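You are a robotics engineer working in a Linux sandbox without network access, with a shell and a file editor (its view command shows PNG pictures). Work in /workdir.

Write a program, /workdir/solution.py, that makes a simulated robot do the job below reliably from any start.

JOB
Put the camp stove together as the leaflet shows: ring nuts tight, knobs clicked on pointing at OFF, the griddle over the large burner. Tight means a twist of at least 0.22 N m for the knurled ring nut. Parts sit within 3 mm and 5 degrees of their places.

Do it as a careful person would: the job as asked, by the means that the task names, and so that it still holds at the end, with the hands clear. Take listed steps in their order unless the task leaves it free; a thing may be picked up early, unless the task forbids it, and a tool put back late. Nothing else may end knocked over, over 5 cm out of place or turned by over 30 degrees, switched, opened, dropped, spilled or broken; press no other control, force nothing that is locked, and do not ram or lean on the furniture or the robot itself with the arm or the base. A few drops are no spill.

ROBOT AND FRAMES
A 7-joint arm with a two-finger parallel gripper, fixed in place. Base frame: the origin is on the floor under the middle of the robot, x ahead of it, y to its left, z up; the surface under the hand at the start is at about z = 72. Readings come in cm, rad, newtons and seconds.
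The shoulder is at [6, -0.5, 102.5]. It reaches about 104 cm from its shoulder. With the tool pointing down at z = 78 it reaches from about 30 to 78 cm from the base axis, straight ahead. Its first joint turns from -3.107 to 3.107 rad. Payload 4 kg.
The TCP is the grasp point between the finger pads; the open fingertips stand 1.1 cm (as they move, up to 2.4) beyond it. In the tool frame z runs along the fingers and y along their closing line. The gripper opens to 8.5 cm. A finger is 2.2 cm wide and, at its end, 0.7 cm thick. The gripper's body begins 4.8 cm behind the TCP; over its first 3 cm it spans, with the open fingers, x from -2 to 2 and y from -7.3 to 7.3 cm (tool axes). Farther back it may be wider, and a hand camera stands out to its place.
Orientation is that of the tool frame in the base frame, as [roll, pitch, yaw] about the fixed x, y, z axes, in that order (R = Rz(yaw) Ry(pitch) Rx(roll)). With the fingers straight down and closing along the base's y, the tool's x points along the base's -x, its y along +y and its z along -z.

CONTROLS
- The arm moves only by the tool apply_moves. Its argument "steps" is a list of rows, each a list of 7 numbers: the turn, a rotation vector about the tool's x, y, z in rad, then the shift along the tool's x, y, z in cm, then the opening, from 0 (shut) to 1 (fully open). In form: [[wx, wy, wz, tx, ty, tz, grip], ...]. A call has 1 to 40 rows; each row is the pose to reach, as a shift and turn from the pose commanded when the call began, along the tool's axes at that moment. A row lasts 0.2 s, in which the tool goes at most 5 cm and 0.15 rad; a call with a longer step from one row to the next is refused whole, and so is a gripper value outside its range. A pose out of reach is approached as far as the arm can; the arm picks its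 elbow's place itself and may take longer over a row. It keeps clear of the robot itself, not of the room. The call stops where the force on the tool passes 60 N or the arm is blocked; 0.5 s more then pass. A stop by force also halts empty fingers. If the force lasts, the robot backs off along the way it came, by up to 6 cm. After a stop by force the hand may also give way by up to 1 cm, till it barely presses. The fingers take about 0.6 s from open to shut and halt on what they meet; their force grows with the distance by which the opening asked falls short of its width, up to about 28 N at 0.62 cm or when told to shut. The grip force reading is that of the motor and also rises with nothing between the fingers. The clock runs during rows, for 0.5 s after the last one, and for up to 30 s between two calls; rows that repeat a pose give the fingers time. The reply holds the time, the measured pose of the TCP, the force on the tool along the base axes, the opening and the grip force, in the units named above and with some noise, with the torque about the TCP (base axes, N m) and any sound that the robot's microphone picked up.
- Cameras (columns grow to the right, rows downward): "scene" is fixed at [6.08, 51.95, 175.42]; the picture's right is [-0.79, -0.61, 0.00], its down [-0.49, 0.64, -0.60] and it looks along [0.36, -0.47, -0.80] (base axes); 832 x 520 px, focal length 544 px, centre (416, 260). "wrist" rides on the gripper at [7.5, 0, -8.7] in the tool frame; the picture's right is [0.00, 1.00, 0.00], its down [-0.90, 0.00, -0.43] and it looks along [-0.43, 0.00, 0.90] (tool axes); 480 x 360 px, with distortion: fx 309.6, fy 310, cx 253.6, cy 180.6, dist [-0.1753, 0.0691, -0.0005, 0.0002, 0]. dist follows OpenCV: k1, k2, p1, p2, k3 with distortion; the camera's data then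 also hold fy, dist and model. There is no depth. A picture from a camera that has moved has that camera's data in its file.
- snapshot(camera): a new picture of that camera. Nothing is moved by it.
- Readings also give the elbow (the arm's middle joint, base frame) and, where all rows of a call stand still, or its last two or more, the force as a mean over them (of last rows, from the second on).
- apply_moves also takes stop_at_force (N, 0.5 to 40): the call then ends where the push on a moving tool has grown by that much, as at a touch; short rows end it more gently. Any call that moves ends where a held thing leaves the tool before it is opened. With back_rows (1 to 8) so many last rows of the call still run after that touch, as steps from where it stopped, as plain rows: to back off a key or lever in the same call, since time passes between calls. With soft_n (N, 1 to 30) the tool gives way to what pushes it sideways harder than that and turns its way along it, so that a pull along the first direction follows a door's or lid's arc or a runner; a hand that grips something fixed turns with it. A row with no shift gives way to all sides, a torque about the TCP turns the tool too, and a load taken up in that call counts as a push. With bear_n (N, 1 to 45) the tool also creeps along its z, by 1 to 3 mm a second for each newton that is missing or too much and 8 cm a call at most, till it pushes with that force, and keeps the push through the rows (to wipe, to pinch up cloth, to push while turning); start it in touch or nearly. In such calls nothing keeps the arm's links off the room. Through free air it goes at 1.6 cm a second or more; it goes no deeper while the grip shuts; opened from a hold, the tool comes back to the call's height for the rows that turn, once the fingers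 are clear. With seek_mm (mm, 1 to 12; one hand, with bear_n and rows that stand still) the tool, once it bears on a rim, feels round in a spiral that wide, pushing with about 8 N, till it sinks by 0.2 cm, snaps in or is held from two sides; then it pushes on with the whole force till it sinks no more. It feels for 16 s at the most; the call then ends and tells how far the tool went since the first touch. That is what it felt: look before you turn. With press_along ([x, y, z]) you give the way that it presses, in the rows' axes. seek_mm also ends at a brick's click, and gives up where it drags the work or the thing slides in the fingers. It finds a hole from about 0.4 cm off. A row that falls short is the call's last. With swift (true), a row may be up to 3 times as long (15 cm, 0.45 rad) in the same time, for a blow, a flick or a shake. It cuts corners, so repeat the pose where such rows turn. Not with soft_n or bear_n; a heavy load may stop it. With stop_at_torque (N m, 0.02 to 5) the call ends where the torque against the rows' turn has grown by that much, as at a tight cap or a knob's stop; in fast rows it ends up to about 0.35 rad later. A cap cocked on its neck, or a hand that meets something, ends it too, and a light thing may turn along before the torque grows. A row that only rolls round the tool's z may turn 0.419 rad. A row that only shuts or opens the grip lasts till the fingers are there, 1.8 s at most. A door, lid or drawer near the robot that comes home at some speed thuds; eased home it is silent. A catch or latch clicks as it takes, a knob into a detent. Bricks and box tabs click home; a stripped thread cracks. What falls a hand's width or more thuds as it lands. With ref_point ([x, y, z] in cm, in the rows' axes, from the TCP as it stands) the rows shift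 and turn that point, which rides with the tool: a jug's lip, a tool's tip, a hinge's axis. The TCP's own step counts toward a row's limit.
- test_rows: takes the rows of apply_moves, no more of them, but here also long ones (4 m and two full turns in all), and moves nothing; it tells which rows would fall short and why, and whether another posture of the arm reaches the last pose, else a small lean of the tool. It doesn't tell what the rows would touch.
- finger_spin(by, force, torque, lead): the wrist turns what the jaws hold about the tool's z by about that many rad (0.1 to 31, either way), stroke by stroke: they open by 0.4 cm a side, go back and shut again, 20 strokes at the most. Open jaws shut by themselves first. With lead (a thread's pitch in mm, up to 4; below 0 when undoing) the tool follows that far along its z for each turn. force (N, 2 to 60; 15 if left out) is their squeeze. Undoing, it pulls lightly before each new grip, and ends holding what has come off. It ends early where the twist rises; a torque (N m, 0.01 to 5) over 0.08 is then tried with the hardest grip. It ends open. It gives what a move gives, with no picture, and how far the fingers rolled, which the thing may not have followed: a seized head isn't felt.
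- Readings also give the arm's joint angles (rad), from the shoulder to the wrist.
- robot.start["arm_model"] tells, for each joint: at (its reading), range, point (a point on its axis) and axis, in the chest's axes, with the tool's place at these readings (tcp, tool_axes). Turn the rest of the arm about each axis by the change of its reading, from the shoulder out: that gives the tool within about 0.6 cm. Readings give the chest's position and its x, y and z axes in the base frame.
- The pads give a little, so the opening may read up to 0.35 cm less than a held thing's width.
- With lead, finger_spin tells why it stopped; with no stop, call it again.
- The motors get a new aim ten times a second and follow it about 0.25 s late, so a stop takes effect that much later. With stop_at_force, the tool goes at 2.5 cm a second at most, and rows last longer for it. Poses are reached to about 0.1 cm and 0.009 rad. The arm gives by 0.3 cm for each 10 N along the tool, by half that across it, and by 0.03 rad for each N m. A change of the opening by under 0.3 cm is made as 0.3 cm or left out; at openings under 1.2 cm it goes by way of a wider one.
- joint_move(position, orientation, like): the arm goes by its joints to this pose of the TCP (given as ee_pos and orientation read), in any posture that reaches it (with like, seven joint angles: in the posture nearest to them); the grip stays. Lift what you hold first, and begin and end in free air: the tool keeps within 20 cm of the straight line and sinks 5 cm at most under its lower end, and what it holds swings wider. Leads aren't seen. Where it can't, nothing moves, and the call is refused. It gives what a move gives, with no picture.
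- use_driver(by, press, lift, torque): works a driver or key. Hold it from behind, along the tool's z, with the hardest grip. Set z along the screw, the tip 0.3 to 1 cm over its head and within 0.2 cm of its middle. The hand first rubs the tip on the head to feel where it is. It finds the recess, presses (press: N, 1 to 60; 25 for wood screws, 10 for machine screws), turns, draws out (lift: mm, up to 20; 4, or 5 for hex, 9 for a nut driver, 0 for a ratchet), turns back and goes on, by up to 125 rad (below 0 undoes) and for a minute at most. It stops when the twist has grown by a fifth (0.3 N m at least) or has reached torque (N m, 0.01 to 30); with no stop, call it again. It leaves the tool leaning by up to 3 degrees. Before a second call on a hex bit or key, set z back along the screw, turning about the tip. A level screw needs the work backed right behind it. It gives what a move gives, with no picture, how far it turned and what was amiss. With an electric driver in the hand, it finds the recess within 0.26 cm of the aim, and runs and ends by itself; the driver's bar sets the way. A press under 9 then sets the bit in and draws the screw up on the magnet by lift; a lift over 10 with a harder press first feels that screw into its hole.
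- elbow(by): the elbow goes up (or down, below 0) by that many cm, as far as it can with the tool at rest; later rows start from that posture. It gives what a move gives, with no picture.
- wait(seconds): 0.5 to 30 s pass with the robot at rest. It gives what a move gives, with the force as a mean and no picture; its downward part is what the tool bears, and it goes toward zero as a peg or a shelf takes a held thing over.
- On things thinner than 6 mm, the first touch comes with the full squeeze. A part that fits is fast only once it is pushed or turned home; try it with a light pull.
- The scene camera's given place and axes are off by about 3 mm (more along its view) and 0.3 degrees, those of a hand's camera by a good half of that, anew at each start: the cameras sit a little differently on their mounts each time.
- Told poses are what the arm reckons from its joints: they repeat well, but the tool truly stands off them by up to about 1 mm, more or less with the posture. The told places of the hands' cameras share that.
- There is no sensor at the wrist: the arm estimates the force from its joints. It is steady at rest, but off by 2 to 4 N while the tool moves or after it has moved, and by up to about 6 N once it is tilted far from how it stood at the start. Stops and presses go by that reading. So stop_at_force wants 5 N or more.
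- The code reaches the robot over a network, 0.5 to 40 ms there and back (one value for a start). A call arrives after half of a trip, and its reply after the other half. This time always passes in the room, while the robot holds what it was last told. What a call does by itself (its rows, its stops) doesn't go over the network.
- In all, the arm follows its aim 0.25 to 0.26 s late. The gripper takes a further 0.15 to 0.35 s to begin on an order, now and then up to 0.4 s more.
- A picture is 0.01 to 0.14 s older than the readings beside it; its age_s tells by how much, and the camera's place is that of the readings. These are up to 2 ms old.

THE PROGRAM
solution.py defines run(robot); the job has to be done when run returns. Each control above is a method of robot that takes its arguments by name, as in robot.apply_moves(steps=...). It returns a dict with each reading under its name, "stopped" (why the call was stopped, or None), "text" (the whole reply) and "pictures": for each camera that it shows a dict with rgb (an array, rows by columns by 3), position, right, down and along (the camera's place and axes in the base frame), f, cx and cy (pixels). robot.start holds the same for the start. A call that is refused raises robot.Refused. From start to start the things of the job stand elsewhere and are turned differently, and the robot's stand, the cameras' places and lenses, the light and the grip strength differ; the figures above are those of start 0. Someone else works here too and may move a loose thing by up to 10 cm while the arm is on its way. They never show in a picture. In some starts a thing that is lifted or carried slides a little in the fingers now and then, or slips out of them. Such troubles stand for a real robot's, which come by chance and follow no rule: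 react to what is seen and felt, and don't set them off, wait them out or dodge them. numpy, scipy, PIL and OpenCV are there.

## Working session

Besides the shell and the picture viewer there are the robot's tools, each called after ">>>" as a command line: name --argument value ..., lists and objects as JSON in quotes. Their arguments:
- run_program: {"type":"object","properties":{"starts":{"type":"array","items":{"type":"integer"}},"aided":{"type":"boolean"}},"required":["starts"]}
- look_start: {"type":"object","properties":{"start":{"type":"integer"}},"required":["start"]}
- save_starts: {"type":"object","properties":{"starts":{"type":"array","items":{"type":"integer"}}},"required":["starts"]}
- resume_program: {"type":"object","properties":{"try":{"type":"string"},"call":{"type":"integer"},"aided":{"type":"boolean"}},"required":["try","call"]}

Start 0 reads:
time: 0.0
ee_pos: [43.21, -15.68, 107.38]
orientation: [3.141, 0.0, 3.141]
ft_force: [0.0, 0.0, 0.0]
torque: [0.0, 0.0, 0.0]
width: 8.51
finger_force: 0.1
joint angles: [-0.038, 0.23, 0.471, 1.525, -0.105, 1.41, -2.627]
elbow: [15.91, -1.01, 143.4]
chest position: [-0.01, 0.02, 102.47]
chest axes: [[1.0, 0.0004, 0.0], [-0.0004, 1.0, 0.0], [0.0, 0.0, 1.0]]
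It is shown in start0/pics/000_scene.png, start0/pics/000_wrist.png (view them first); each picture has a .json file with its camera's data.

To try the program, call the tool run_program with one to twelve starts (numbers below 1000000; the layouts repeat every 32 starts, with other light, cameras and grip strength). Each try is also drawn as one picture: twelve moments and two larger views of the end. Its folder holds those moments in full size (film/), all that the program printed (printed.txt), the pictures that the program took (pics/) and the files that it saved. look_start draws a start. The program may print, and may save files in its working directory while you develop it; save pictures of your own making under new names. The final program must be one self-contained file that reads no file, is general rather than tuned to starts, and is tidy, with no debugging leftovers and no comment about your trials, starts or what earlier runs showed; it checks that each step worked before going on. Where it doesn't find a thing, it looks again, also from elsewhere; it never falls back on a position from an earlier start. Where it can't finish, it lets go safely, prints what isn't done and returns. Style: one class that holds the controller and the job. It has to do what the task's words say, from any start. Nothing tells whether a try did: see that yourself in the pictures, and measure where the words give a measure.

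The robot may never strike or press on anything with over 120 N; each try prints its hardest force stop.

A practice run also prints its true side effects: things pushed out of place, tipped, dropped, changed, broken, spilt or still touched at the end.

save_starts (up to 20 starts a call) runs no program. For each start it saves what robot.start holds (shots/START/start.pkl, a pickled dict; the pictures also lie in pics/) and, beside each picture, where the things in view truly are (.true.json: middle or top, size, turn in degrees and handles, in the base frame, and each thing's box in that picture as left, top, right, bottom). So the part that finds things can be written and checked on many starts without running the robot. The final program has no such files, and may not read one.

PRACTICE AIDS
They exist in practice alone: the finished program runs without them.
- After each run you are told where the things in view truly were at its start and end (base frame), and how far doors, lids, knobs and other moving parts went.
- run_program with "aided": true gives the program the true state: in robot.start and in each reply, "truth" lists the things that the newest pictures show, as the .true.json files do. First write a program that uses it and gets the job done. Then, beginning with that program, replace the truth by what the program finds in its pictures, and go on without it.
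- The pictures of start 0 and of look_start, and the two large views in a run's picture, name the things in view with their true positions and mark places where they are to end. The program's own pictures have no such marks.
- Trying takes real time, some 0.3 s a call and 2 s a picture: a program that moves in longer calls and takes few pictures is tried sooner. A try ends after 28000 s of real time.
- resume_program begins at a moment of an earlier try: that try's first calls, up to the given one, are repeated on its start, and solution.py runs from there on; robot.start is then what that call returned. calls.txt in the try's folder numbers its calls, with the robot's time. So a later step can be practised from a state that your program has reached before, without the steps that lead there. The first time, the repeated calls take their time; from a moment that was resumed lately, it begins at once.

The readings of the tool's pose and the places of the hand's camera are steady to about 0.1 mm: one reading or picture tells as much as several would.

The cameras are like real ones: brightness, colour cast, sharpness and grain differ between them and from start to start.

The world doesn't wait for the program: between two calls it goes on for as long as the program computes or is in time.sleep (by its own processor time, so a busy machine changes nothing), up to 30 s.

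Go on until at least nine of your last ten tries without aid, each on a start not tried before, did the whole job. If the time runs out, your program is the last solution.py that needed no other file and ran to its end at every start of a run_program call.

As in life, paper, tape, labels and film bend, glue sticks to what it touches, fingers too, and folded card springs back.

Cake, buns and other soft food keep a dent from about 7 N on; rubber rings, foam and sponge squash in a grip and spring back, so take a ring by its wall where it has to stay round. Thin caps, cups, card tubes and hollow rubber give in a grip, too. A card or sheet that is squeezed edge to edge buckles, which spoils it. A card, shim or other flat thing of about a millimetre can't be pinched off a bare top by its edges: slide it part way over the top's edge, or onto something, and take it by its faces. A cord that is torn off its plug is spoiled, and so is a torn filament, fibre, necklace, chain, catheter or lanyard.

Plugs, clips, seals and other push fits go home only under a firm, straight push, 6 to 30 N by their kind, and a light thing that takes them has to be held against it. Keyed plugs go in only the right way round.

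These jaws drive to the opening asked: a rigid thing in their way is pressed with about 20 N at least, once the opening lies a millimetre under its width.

```bash
cd /workdir && ls -laR . | head -50 && cat start0/pics/*.json && nproc && free -g && python3 -c "import cv2, scipy, numpy; print(cv2.__version__, scipy.__version__, numpy.__version__)"; python3 --version; pip list 2>/dev/null
```

```text
.:
total 16
drwxr-xr-x  4 agent agent 4096 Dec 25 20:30 .
drwxr-xr-x 22 root  root  4096 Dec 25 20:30 ..
drwxr-xr-x  2 agent agent 4096 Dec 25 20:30 pics
drwxr-xr-x  3 agent agent 4096 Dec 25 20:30 start0

./pics:
total 8
drwxr-xr-x 2 agent agent 4096 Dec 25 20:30 .
drwxr-xr-x 4 agent agent 4096 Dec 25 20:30 ..

./start0:
total 12
drwxr-xr-x 3 agent agent 4096 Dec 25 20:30 .
drwxr-xr-x 4 agent agent 4096 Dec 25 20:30 ..
drwxr-xr-x 2 agent agent 4096 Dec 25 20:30 pics

./start0/pics:
total 952
drwxr-xr-x 2 agent agent   4096 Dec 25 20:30 .
drwxr-xr-x 3 agent agent   4096 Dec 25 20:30 ..
-rw-r--r-- 1 agent agent    195 Jan  1  1970 000_scene.json
-rw-r--r-- 1 agent agent 697744 Jan  1  1970 000_scene.png
-rw-r--r-- 1 agent agent    274 Jan  1  1970 000_wrist.json
-rw-r--r-- 1 agent agent 258014 Jan  1  1970 000_wrist.png
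{"position": [6.08, 51.95, 175.42], "right": [-0.7914, -0.6113, 0.0], "down": [-0.4913, 0.636, -0.5951], "along": [0.3638, -0.4709, -0.8037], "f": 544.2, "cx": 416.0, "cy": 260.0, "age_s": 0.122}{"position": [35.78, -15.66, 116.16], "right": [-0.0007, 1.0, -0.0009], "down": [0.9027, 0.001, 0.4303], "along": [0.4303, -0.0004, -0.9027], "f": 309.6, "cx": 253.6, "cy": 180.6, "fy": 310.0, "dist": [-0.1753, 0.0691, -0.0005, 0.0002, 0], "model": "radial", "age_s": 0.039}2
               total        used        free      shared  buff/cache   available
Mem:               3           0           3           0           0           3
Swap:              0           0           0
4.12.0 1.16.1 2.3.5
Python 3.13.15
```

View /workdir/start0/pics/000_scene.png

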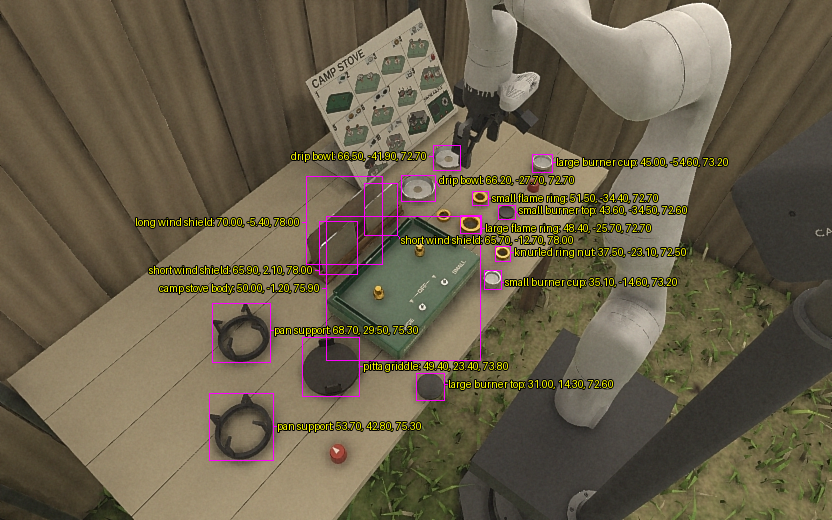

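View /workdir/start0/pics/000_wrist.png

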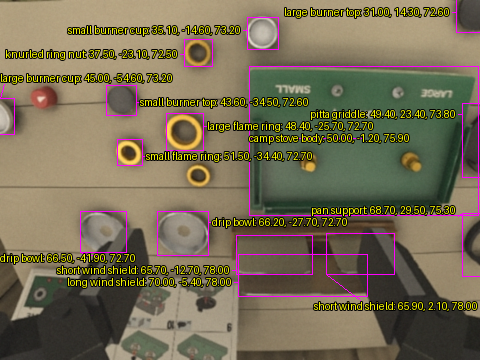

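>>> save_starts --starts '[0,1,2,3,4,5,6,7,8,9,10,11,12,13,14,15]'

```text
shots/0: start.pkl, pics/000_scene.true.json, pics/000_wrist.true.json
shots/1: start.pkl, pics/000_scene.true.json, pics/000_wrist.true.json
shots/2: start.pkl, pics/000_scene.true.json, pics/000_wrist.true.json
shots/3: start.pkl, pics/000_scene.true.json, pics/000_wrist.true.json
shots/4: start.pkl, pics/000_scene.true.json, pics/000_wrist.true.json
shots/5: start.pkl, pics/000_scene.true.json, pics/000_wrist.true.json
shots/6: start.pkl, pics/000_scene.true.json, pics/000_wrist.true.json
shots/7: start.pkl, pics/000_scene.true.json, pics/000_wrist.true.json
shots/8: start.pkl, pics/000_scene.true.json, pics/000_wrist.true.json
shots/9: start.pkl, pics/000_scene.true.json, pics/000_wrist.true.json
shots/10: start.pkl, pics/000_scene.true.json, pics/000_wrist.true.json
shots/11: start.pkl, pics/000_scene.true.json, pics/000_wrist.true.json
shots/12: start.pkl, pics/000_scene.true.json, pics/000_wrist.true.json
shots/13: start.pkl, pics/000_scene.true.json, pics/000_wrist.true.json
shots/14: start.pkl, pics/000_scene.true.json, pics/000_wrist.true.json
shots/15: start.pkl, pics/000_scene.true.json, pics/000_wrist.true.json
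```

>>> look_start --start 1

```text
time: 0.0
ee_pos: [42.19, 18.21, 107.85]
orientation: [-3.141, -0.002, 3.138]
ft_force: [0.0, 0.0, 0.0]
torque: [0.0, 0.0, 0.0]
width: 8.52
finger_force: 0.0
joint angles: [0.044, 0.274, -0.562, 1.478, 0.145, 1.433, 2.531]
elbow: [17.1, -0.2, 143.11]
chest position: [0.02, 0.0, 102.48]
chest axes: [[1.0, 0.0, 0.0], [0.0, 1.0, 0.0], [0.0, 0.0, 1.0]]
pictures: runs/002_start1/pics/000_scene.png, runs/002_start1/pics/000_wrist.png
```

```bash
cd /workdir && ls -R shots/0 runs; cat shots/0/pics/000_scene.true.json; echo; python3 -c "
import pickle
d=pickle.load(open('shots/0/start.pkl','rb'))
for k,v in d.items():
    if k=='pictures':
        for c,p in v.items():
            print(c,{a:(b if a!='rgb' else b.shape) for a,b in p.items()})
    else: print(k,':',v)
"
```

```text
runs:
002_start1

runs/002_start1:
pics

runs/002_start1/pics:
000_scene.json
000_scene.png
000_wrist.json
000_wrist.png

shots/0:
pics
start.pkl

shots/0/pics:
000_scene.json
000_scene.png
000_scene.true.json
000_wrist.json
000_wrist.png
000_wrist.true.json
{"time_s": 0.0, "things": [{"name": "camp stove body", "centre": [50.0, -1.2, 75.9], "size": [30.0, 21.2, 7.9], "yaw": -90.0, "tilt": 0, "foot_top_z": [72.0, 79.9], "box": [326, 216, 480, 360]}, {"name": "drip bowl", "centre": [66.2, -27.7, 72.7], "size": [8.8, 8.8, 1.4], "yaw": 151.0, "tilt": 0, "foot_top_z": [72.0, 73.4], "box": [401, 175, 435, 201]}, {"name": "large burner cup", "centre": [45.0, -54.6, 73.2], "size": [5.2, 5.2, 2.5], "yaw": -125.0, "tilt": 0, "foot_top_z": [72.0, 74.5], "box": [532, 154, 552, 172]}, {"name": "large flame ring", "centre": [48.4, -25.7, 72.7], "size": [5.2, 5.2, 1.5], "yaw": -71.0, "tilt": 0, "foot_top_z": [72.0, 73.5], "box": [460, 215, 481, 233]}, {"name": "large burner top",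 "centre": [31.0, 14.3, 72.6], "size": [5.4, 5.4, 1.3], "yaw": 157.0, "tilt": 0, "foot_top_z": [72.0, 73.3], "box": [416, 373, 444, 400]}, {"name": "pan support", "centre": [68.7, 29.5, 75.3], "size": [10.4, 10.4, 6.6], "yaw": -106.0, "tilt": 0, "foot_top_z": [72.0, 78.6], "box": [212, 303, 270, 362]}, {"name": "drip bowl", "centre": [66.5, -41.9, 72.7], "size": [8.8, 8.8, 1.4], "yaw": 92.0, "tilt": 0, "foot_top_z": [72.0, 73.4], "box": [433, 145, 460, 170]}, {"name": "small burner cup", "centre": [35.1, -14.6, 73.2], "size": [3.8, 3.8, 2.5], "yaw": 138.0, "tilt": 0, "foot_top_z": [72.0, 74.5], "box": [484, 270, 501, 289]}, {"name": "small flame ring", "centre": [51.5, -34.4, 72.7], "size": [3.8, 3.8, 1.5], "yaw": 13.0, "tilt": 0, "foot_top_z": [72.0, 73.5], "box": [472, 191, 488, 205]}, {"name": "small burner top", "centre": [43.6, -34.5, 72.6], "size": [4.0, 4.0, 1.3], "yaw": -7.0, "tilt": 0, "foot_top_z": [72.0, 73.3], "box": [498, 205, 515, 219]}, {"name": "pan support", "centre": [53.7, 42.8, 75.3], "size": [10.4, 10.4, 6.6], "yaw": 164.0, "tilt": 0, "foot_top_z": [72.0, 78.6], "box": [209, 393, 273, 460]}, {"name": "short wind shield", "centre": [65.9, 2.1, 78.0], "size": [11.0, 0.2, 10.0], "yaw": -91.0, "tilt": 2, "foot_top_z": [73.0, 83.0], "box": [319, 221, 357, 274]}, {"name": "short wind shield", "centre": [65.7, -12.7, 78.0], "size": [11.0, 0.2, 10.0], "yaw": -91.0, "tilt": 2, "foot_top_z": [73.0, 83.0], "box": [364, 183, 397, 235]}, {"name": "long wind shield", "centre": [70.0, -5.4, 78.0], "size": [25.0, 0.2, 10.0], "yaw": -91.0, "tilt": 2, "foot_top_z": [73.0, 83.0], "box": [306, 176, 382, 264]}, {"name": "pitta griddle", "centre": [49.4, 23.4, 73.8], "size": [11.4, 11.4, 3.6], "yaw": -130.0, "tilt": 0, "foot_top_z": [72.0, 75.6], "box": [302, 337, 359, 396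]}, {"name": "knurled ring nut", "centre": [37.5, -23.1, 72.5], "size": [3.4, 3.4, 1.1], "yaw": -63.0, "tilt": 0, "foot_top_z": [72.0, 73.1], "box": [495, 246, 510, 261]}]}
stopped : None
text : time: 0.0
ee_pos: [43.21, -15.68, 107.38]
orientation: [3.141, 0.0, 3.141]
ft_force: [0.0, 0.0, 0.0]
torque: [0.0, 0.0, 0.0]
width: 8.51
finger_force: 0.1
joint angles: [-0.038, 0.23, 0.471, 1.525, -0.105, 1.41, -2.627]
elbow: [15.91, -1.01, 143.4]
chest position: [-0.01, 0.02, 102.47]
chest axes: [[1.0, 0.0004, 0.0], [-0.0004, 1.0, 0.0], [0.0, 0.0, 1.0]]
time : 0.0
ee_pos : [43.21, -15.68, 107.38]
orientation : [3.141, 0.0, 3.141]
ft_force : [0.0, 0.0, 0.0]
torque : [0.0, 0.0, 0.0]
width : 8.51
finger_force : 0.1
joint angles : [-0.038, 0.23, 0.471, 1.525, -0.105, 1.41, -2.627]
elbow : [15.91, -1.01, 143.4]
chest position : [-0.01, 0.02, 102.47]
chest axes : [[1.0, 0.0004, 0.0], [-0.0004, 1.0, 0.0], [0.0, 0.0, 1.0]]
scene {'position': array([  6.08,  51.95, 175.42]), 'right': array([-0.7914, -0.6113,  0.    ]), 'down': array([-0.4913,  0.636 , -0.5951]), 'along': array([ 0.3638, -0.4709, -0.8037]), 'f': 544.2, 'cx': 416.0, 'cy': 260.0, 'age_s': 0.122, 'rgb': (520, 832, 3)}
wrist {'position': array([ 35.78, -15.66, 116.16]), 'right': array([-7.e-04,  1.e+00, -9.e-04]), 'down': array([0.9027, 0.001 , 0.4303]), 'along': array([ 4.303e-01, -4.000e-04, -9.027e-01]), 'f': 309.6, 'cx': 253.6, 'cy': 180.6, 'fy': 310.0, 'dist': array([-0.1753,  0.0691, -0.0005,  0.0002,  0.    ]), 'model': 'radial', 'age_s': 0.039, 'rgb': (360, 480, 3)}
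arm_model : {'at': [-0.0377, 0.23021, 0.47176, 1.52507, -0.10489, 1.41092, -2.62655], 'range': [[-3.05433, 3.05433], [-2.19911, 2.19911], [-3.05433, 3.05433], [0.03491, 2.53073], [-3.05433, 3.05433], [-2.04204, 2.04204], [-3.05433, 3.05433]], 'point': [[6.0, 0.0, -12.84], [5.98, -0.54, 0.0], [10.75, -1.35, 20.48], [15.86, -0.98, 40.9], [34.06, -10.57, 37.53], [43.17, -15.71, 35.85], [43.19, -15.7, 19.1]], 'axis': [[0.0, 0.0, 1.0], [0.0376, 0.9993, 0.0], [-0.2281, 0.0086, -0.9736], [0.4757, 0.8735, -0.1037], [-0.8591, 0.4867, 0.1586], [0.4929, 0.8701, -0.0003], [-0.0004, 0.0006, 1.0]], 'slides': [False, False, False, False, False, False, False], 'tcp': [43.19, -15.71, 4.9], 'tool_axes': [[-1.0, 0.0005, -0.0004], [0.0005, 1.0, -0.0006], [0.0004, -0.0006, -1.0]]}
```

View /workdir/runs/002_start1/pics/000_scene.png

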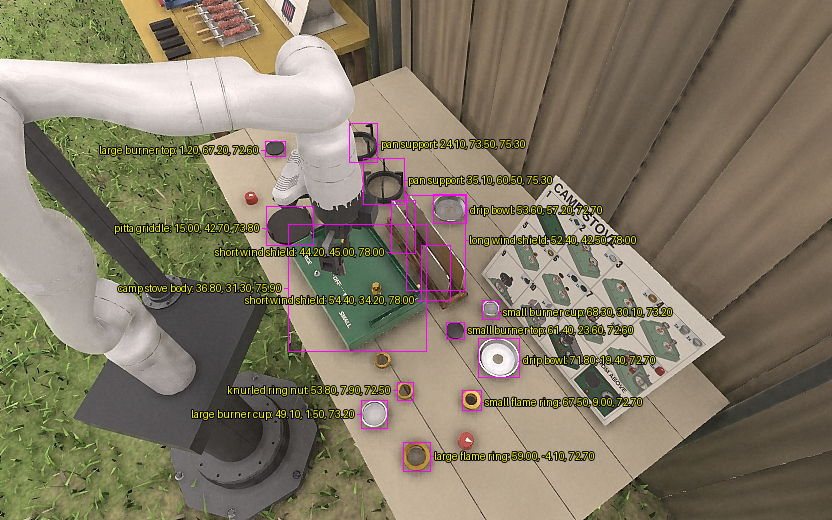

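>>> save_starts --starts '[16,17,18,19,20,21,22,23,24,25,26,27,28,29,30,31]'

```text
shots/16: start.pkl, pics/000_scene.true.json, pics/000_wrist.true.json
shots/17: start.pkl, pics/000_scene.true.json, pics/000_wrist.true.json
shots/18: start.pkl, pics/000_scene.true.json, pics/000_wrist.true.json
shots/19: start.pkl, pics/000_scene.true.json, pics/000_wrist.true.json
shots/20: start.pkl, pics/000_scene.true.json, pics/000_wrist.true.json
shots/21: start.pkl, pics/000_scene.true.json, pics/000_wrist.true.json
shots/22: start.pkl, pics/000_scene.true.json, pics/000_wrist.true.json
shots/23: start.pkl, pics/000_scene.true.json, pics/000_wrist.true.json
shots/24: start.pkl, pics/000_scene.true.json, pics/000_wrist.true.json
shots/25: start.pkl, pics/000_scene.true.json, pics/000_wrist.true.json
shots/26: start.pkl, pics/000_scene.true.json, pics/000_wrist.true.json
shots/27: start.pkl, pics/000_scene.true.json, pics/000_wrist.true.json
shots/28: start.pkl, pics/000_scene.true.json, pics/000_wrist.true.json
shots/29: start.pkl, pics/000_scene.true.json, pics/000_wrist.true.json
shots/30: start.pkl, pics/000_scene.true.json, pics/000_wrist.true.json
shots/31: start.pkl, pics/000_scene.true.json, pics/000_wrist.true.json
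```

```bash
cd /workdir && mkdir -p tmp tools && cat > tools/mont.py <<'EOF'
import sys, cv2, numpy as np
def mont(files, out, cols=2, scale=1.0, label=True):
    ims=[]
    for f in files:
        im=cv2.imread(f) if isinstance(f,str) else f
        if scale!=1: im=cv2.resize(im,None,fx=scale,fy=scale,interpolation=cv2.INTER_CUBIC if scale>1 else cv2.INTER_AREA)
        if label and isinstance(f,str): cv2.putText(im,f[-28:],(3,12),0,0.4,(0,255,255),1)
        ims.append(im)
    h=max(i.shape[0] for i in ims); w=max(i.shape[1] for i in ims)
    rows=(len(ims)+cols-1)//cols
    M=np.zeros((rows*h,cols*w,3),np.uint8)
    for k,i in enumerate(ims):
        M[k//cols*h:k//cols*h+i.shape[0],k%cols*w:k%cols*w+i.shape[1]]=i
    cv2.imwrite(out,M)
if __name__=='__main__':
    mont(sys.argv[4:],sys.argv[1],int(sys.argv[2]),float(sys.argv[3]))
EOF
python3 - <<'EOF'
import pickle,cv2,json,numpy as np,sys
sys.path.insert(0,'tools')
from mont import mont
for s in range(32):
    d=pickle.load(open(f'shots/{s}/start.pkl','rb'))
    t=json.load(open(f'shots/{s}/pics/000_scene.true.json'))['things']
    b=[x for x in t if x['name']=='camp stove body']
    print(s,d['ee_pos'],d['chest position'],d['pictures']['scene']['position'],d['pictures']['scene']['f'],d['pictures']['scene']['rgb'].shape,d['pictures']['wrist']['f'],d['pictures']['wrist']['rgb'].shape,[(x['centre'],x['yaw'],x['size']) for x in b],len(t))
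for k in range(4):
    mont([f'shots/{s}/pics/000_scene.png' for s in range(k*8,k*8+8)],f'tmp/m{k}.png',2,1)
EOF
```

```text
0 [43.21, -15.68, 107.38] [-0.01, 0.02, 102.47] [  6.08  51.95 175.42] 544.2 (520, 832, 3) 309.6 (360, 480, 3) [([50.0, -1.2, 75.9], -90.0, [30.0, 21.2, 7.9])] 16
1 [42.19, 18.21, 107.85] [0.02, 0.0, 102.48] [ 62.57 -21.78 172.33] 485.0 (520, 832, 3) 309.6 (360, 480, 3) [([36.8, 31.3, 75.9], -44.0, [30.0, 21.2, 7.9])] 16
2 [26.06, 35.06, 102.71] [0.01, 0.01, 102.48] [ 64.37 -35.17 171.12] 576.7 (520, 832, 3) 309.6 (360, 480, 3) [([34.4, 36.0, 75.9], -44.0, [30.0, 21.2, 7.9])] 16
3 [47.77, 20.78, 104.51] [0.01, 0.01, 102.48] [ 18.63 -70.33 167.63] 623.2 (520, 832, 3) 309.6 (360, 480, 3) [([44.6, 5.0, 75.9], -90.0, [30.0, 21.2, 7.9])] 16
4 [46.33, 7.76, 107.27] [0.02, 0.01, 102.5] [ 73.58 -14.58 174.92] 462.9 (520, 832, 3) 309.6 (360, 480, 3) [([42.1, 42.1, 75.9], -45.0, [30.0, 21.2, 7.9])] 16
5 [2.91, 45.96, 100.15] [-0.01, 0.0, 102.47] [ 37.26 -51.73 144.8 ] 714.3 (520, 832, 3) 309.6 (360, 480, 3) [([31.5, 45.7, 75.9], -45.0, [30.0, 21.2, 7.9])] 16
6 [45.69, -29.41, 102.49] [-0.0, -0.02, 102.48] [ -7.59  56.33 160.85] 562.4 (520, 832, 3) 309.6 (360, 480, 3) [([48.2, 1.8, 75.9], -91.0, [30.0, 21.2, 7.9])] 16
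7 [31.19, 33.72, 98.97] [0.02, 0.01, 102.48] [-53.47  56.51 153.68] 565.2 (520, 832, 3) 309.6 (360, 480, 3) [([24.9, 44.5, 75.9], -47.0, [30.0, 21.2, 7.9])] 16
8 [42.64, 17.15, 100.52] [0.01, 0.01, 102.48] [-38.32  49.43 148.46] 530.7 (520, 832, 3) 309.6 (360, 480, 3) [([35.1, 42.1, 75.9], -45.0, [30.0, 21.2, 7.9])] 16
9 [29.18, 35.53, 103.45] [-0.0, 0.01, 102.47] [ 93.34 -37.92 138.17] 536.8 (520, 832, 3) 309.6 (360, 480, 3) [([35.3, 42.2, 75.9], -45.0, [30.0, 21.2, 7.9])] 16
10 [45.61, 5.98, 106.76] [0.01, -0.01, 102.47] [-53.13  54.94 199.65] 700.1 (520, 832, 3) 309.6 (360, 480, 3) [([28.2, 31.2, 75.9], 137.0, [30.0, 21.2, 7.9])] 16
11 [6.63, 37.05, 108.83] [-0.02, 0.02, 102.47] [ 60.09 -43.51 195.25] 714.3 (520, 832, 3) 309.6 (360, 480, 3) [([35.1, 42.1, 75.9], -45.0, [30.0, 21.2, 7.9])] 16
12 [46.16, -6.21, 102.9] [0.02, 0.01, 102.48] [ -3.28  73.77 162.92] 521.4 (520, 832, 3) 309.6 (360, 480, 3) [([48.3, 15.9, 75.9], -90.0, [30.0, 21.2, 7.9])] 16
13 [54.27, -3.14, 99.93] [-0.01, 0.0, 102.48] [ 31.81 -80.43 158.3 ] 638.7 (520, 832, 3) 309.6 (360, 480, 3) [([44.6, 0.0, 75.9], -90.0, [30.0, 21.2, 7.9])] 16
14 [47.28, 26.74, 104.51] [0.01, 0.01, 102.49] [  4.46 -60.36 150.45] 573.7 (520, 832, 3) 309.6 (360, 480, 3) [([40.1, 11.9, 75.9], -97.0, [30.0, 21.2, 7.9])] 16
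15 [52.62, -13.51, 99.63] [-0.0, -0.03, 102.49] [ -2.87 -62.74 156.27] 601.1 (520, 832, 3) 309.6 (360, 480, 3) [([45.3, 10.0, 75.9], 82.0, [30.0, 21.2, 7.9])] 16
16 [18.29, 42.19, 101.91] [0.01, 0.02, 102.48] [ 85.67 -47.59 145.22] 605.1 (520, 832, 3) 309.6 (360, 480, 3) [([34.7, 28.0, 75.9], 135.0, [30.0, 21.2, 7.9])] 16
17 [45.4, 19.4, 108.19] [-0.01, 0.02, 102.47] [-23.73  56.61 174.32] 452.4 (520, 832, 3) 309.6 (360, 480, 3) [([31.5, 38.6, 75.9], -45.0, [30.0, 21.2, 7.9])] 16
18 [41.37, 9.96, 99.32] [0.02, -0.01, 102.47] [ 81.38 -48.48 193.25] 703.8 (520, 832, 3) 309.6 (360, 480, 3) [([38.6, 38.6, 75.9], -45.0, [30.0, 21.2, 7.9])] 16
19 [36.68, 31.03, 107.29] [-0.01, 0.01, 102.48] [ 21.54 -38.56 176.81] 595.2 (520, 832, 3) 309.6 (360, 480, 3) [([59.6, 10.0, 75.9], -89.0, [30.0, 21.2, 7.9])] 16
20 [39.09, 26.16, 99.94] [-0.01, -0.01, 102.47] [  5.52 -90.02 144.25] 626.5 (520, 832, 3) 309.6 (360, 480, 3) [([38.0, -3.6, 75.9], 86.0, [30.0, 21.2, 7.9])] 16
21 [52.59, -13.64, 101.42] [0.01, -0.01, 102.49] [  5.32  78.19 144.58] 607.5 (520, 832, 3) 309.6 (360, 480, 3) [([49.6, 10.0, 75.9], -90.0, [30.0, 21.2, 7.9])] 16
22 [27.77, -33.45, 106.7] [-0.01, 0.0, 102.49] [-31.88 117.62 209.29] 714.3 (520, 832, 3) 309.6 (360, 480, 3) [([43.2, 0.2, 75.9], -92.0, [30.0, 21.2, 7.9])] 16
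23 [31.62, 33.42, 102.9] [-0.01, 0.0, 102.49] [-44.9   54.18 156.02] 541.5 (520, 832, 3) 309.6 (360, 480, 3) [([29.1, 44.0, 75.9], -41.0, [30.0, 21.2, 7.9])] 16
24 [44.99, 9.66, 104.9] [0.0, -0.01, 102.48] [-30.91  36.06 167.22] 587.1 (520, 832, 3) 309.6 (360, 480, 3) [([36.6, 34.4, 75.9], -46.0, [30.0, 21.2, 7.9])] 16
25 [38.45, 28.62, 97.97] [0.01, 0.0, 102.48] [ 65.16 -50.   146.43] 714.3 (520, 832, 3) 309.6 (360, 480, 3) [([34.5, 42.5, 75.9], -42.0, [30.0, 21.2, 7.9])] 16
26 [49.94, 17.52, 100.28] [-0.01, -0.01, 102.48] [ 52.05 -58.55 141.12] 714.3 (520, 832, 3) 309.6 (360, 480, 3) [([38.6, 38.6, 75.9], -45.0, [30.0, 21.2, 7.9])] 16
27 [53.41, -9.89, 103.53] [-0.01, 0.01, 102.49] [ 32.86 -80.06 156.61] 573.9 (520, 832, 3) 309.6 (360, 480, 3) [([44.7, 5.6, 75.9], -90.0, [30.0, 21.2, 7.9])] 16
28 [50.49, -16.89, 100.57] [-0.0, 0.01, 102.5] [-25.88 -58.06 162.07] 497.8 (520, 832, 3) 309.6 (360, 480, 3) [([35.6, -19.5, 75.9], -137.0, [30.0, 21.2, 7.9])] 16
29 [0.79, 45.98, 99.46] [-0.0, 0.0, 102.47] [ 44.31 -49.48 152.99] 657.4 (520, 832, 3) 309.6 (360, 480, 3) [([29.0, 36.9, 75.9], 134.0, [30.0, 21.2, 7.9])] 16
30 [42.23, 18.31, 101.4] [-0.0, -0.01, 102.48] [ 36.65 -62.32 187.45] 714.3 (520, 832, 3) 309.6 (360, 480, 3) [([38.6, 34.9, 75.9], -40.0, [30.0, 21.2, 7.9])] 16
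31 [44.7, -10.73, 107.06] [0.01, -0.0, 102.47] [ -1.88 -96.29 175.5 ] 702.2 (520, 832, 3) 309.6 (360, 480, 3) [([44.6, 0.0, 75.9], -90.0, [30.0, 21.2, 7.9])] 16
```

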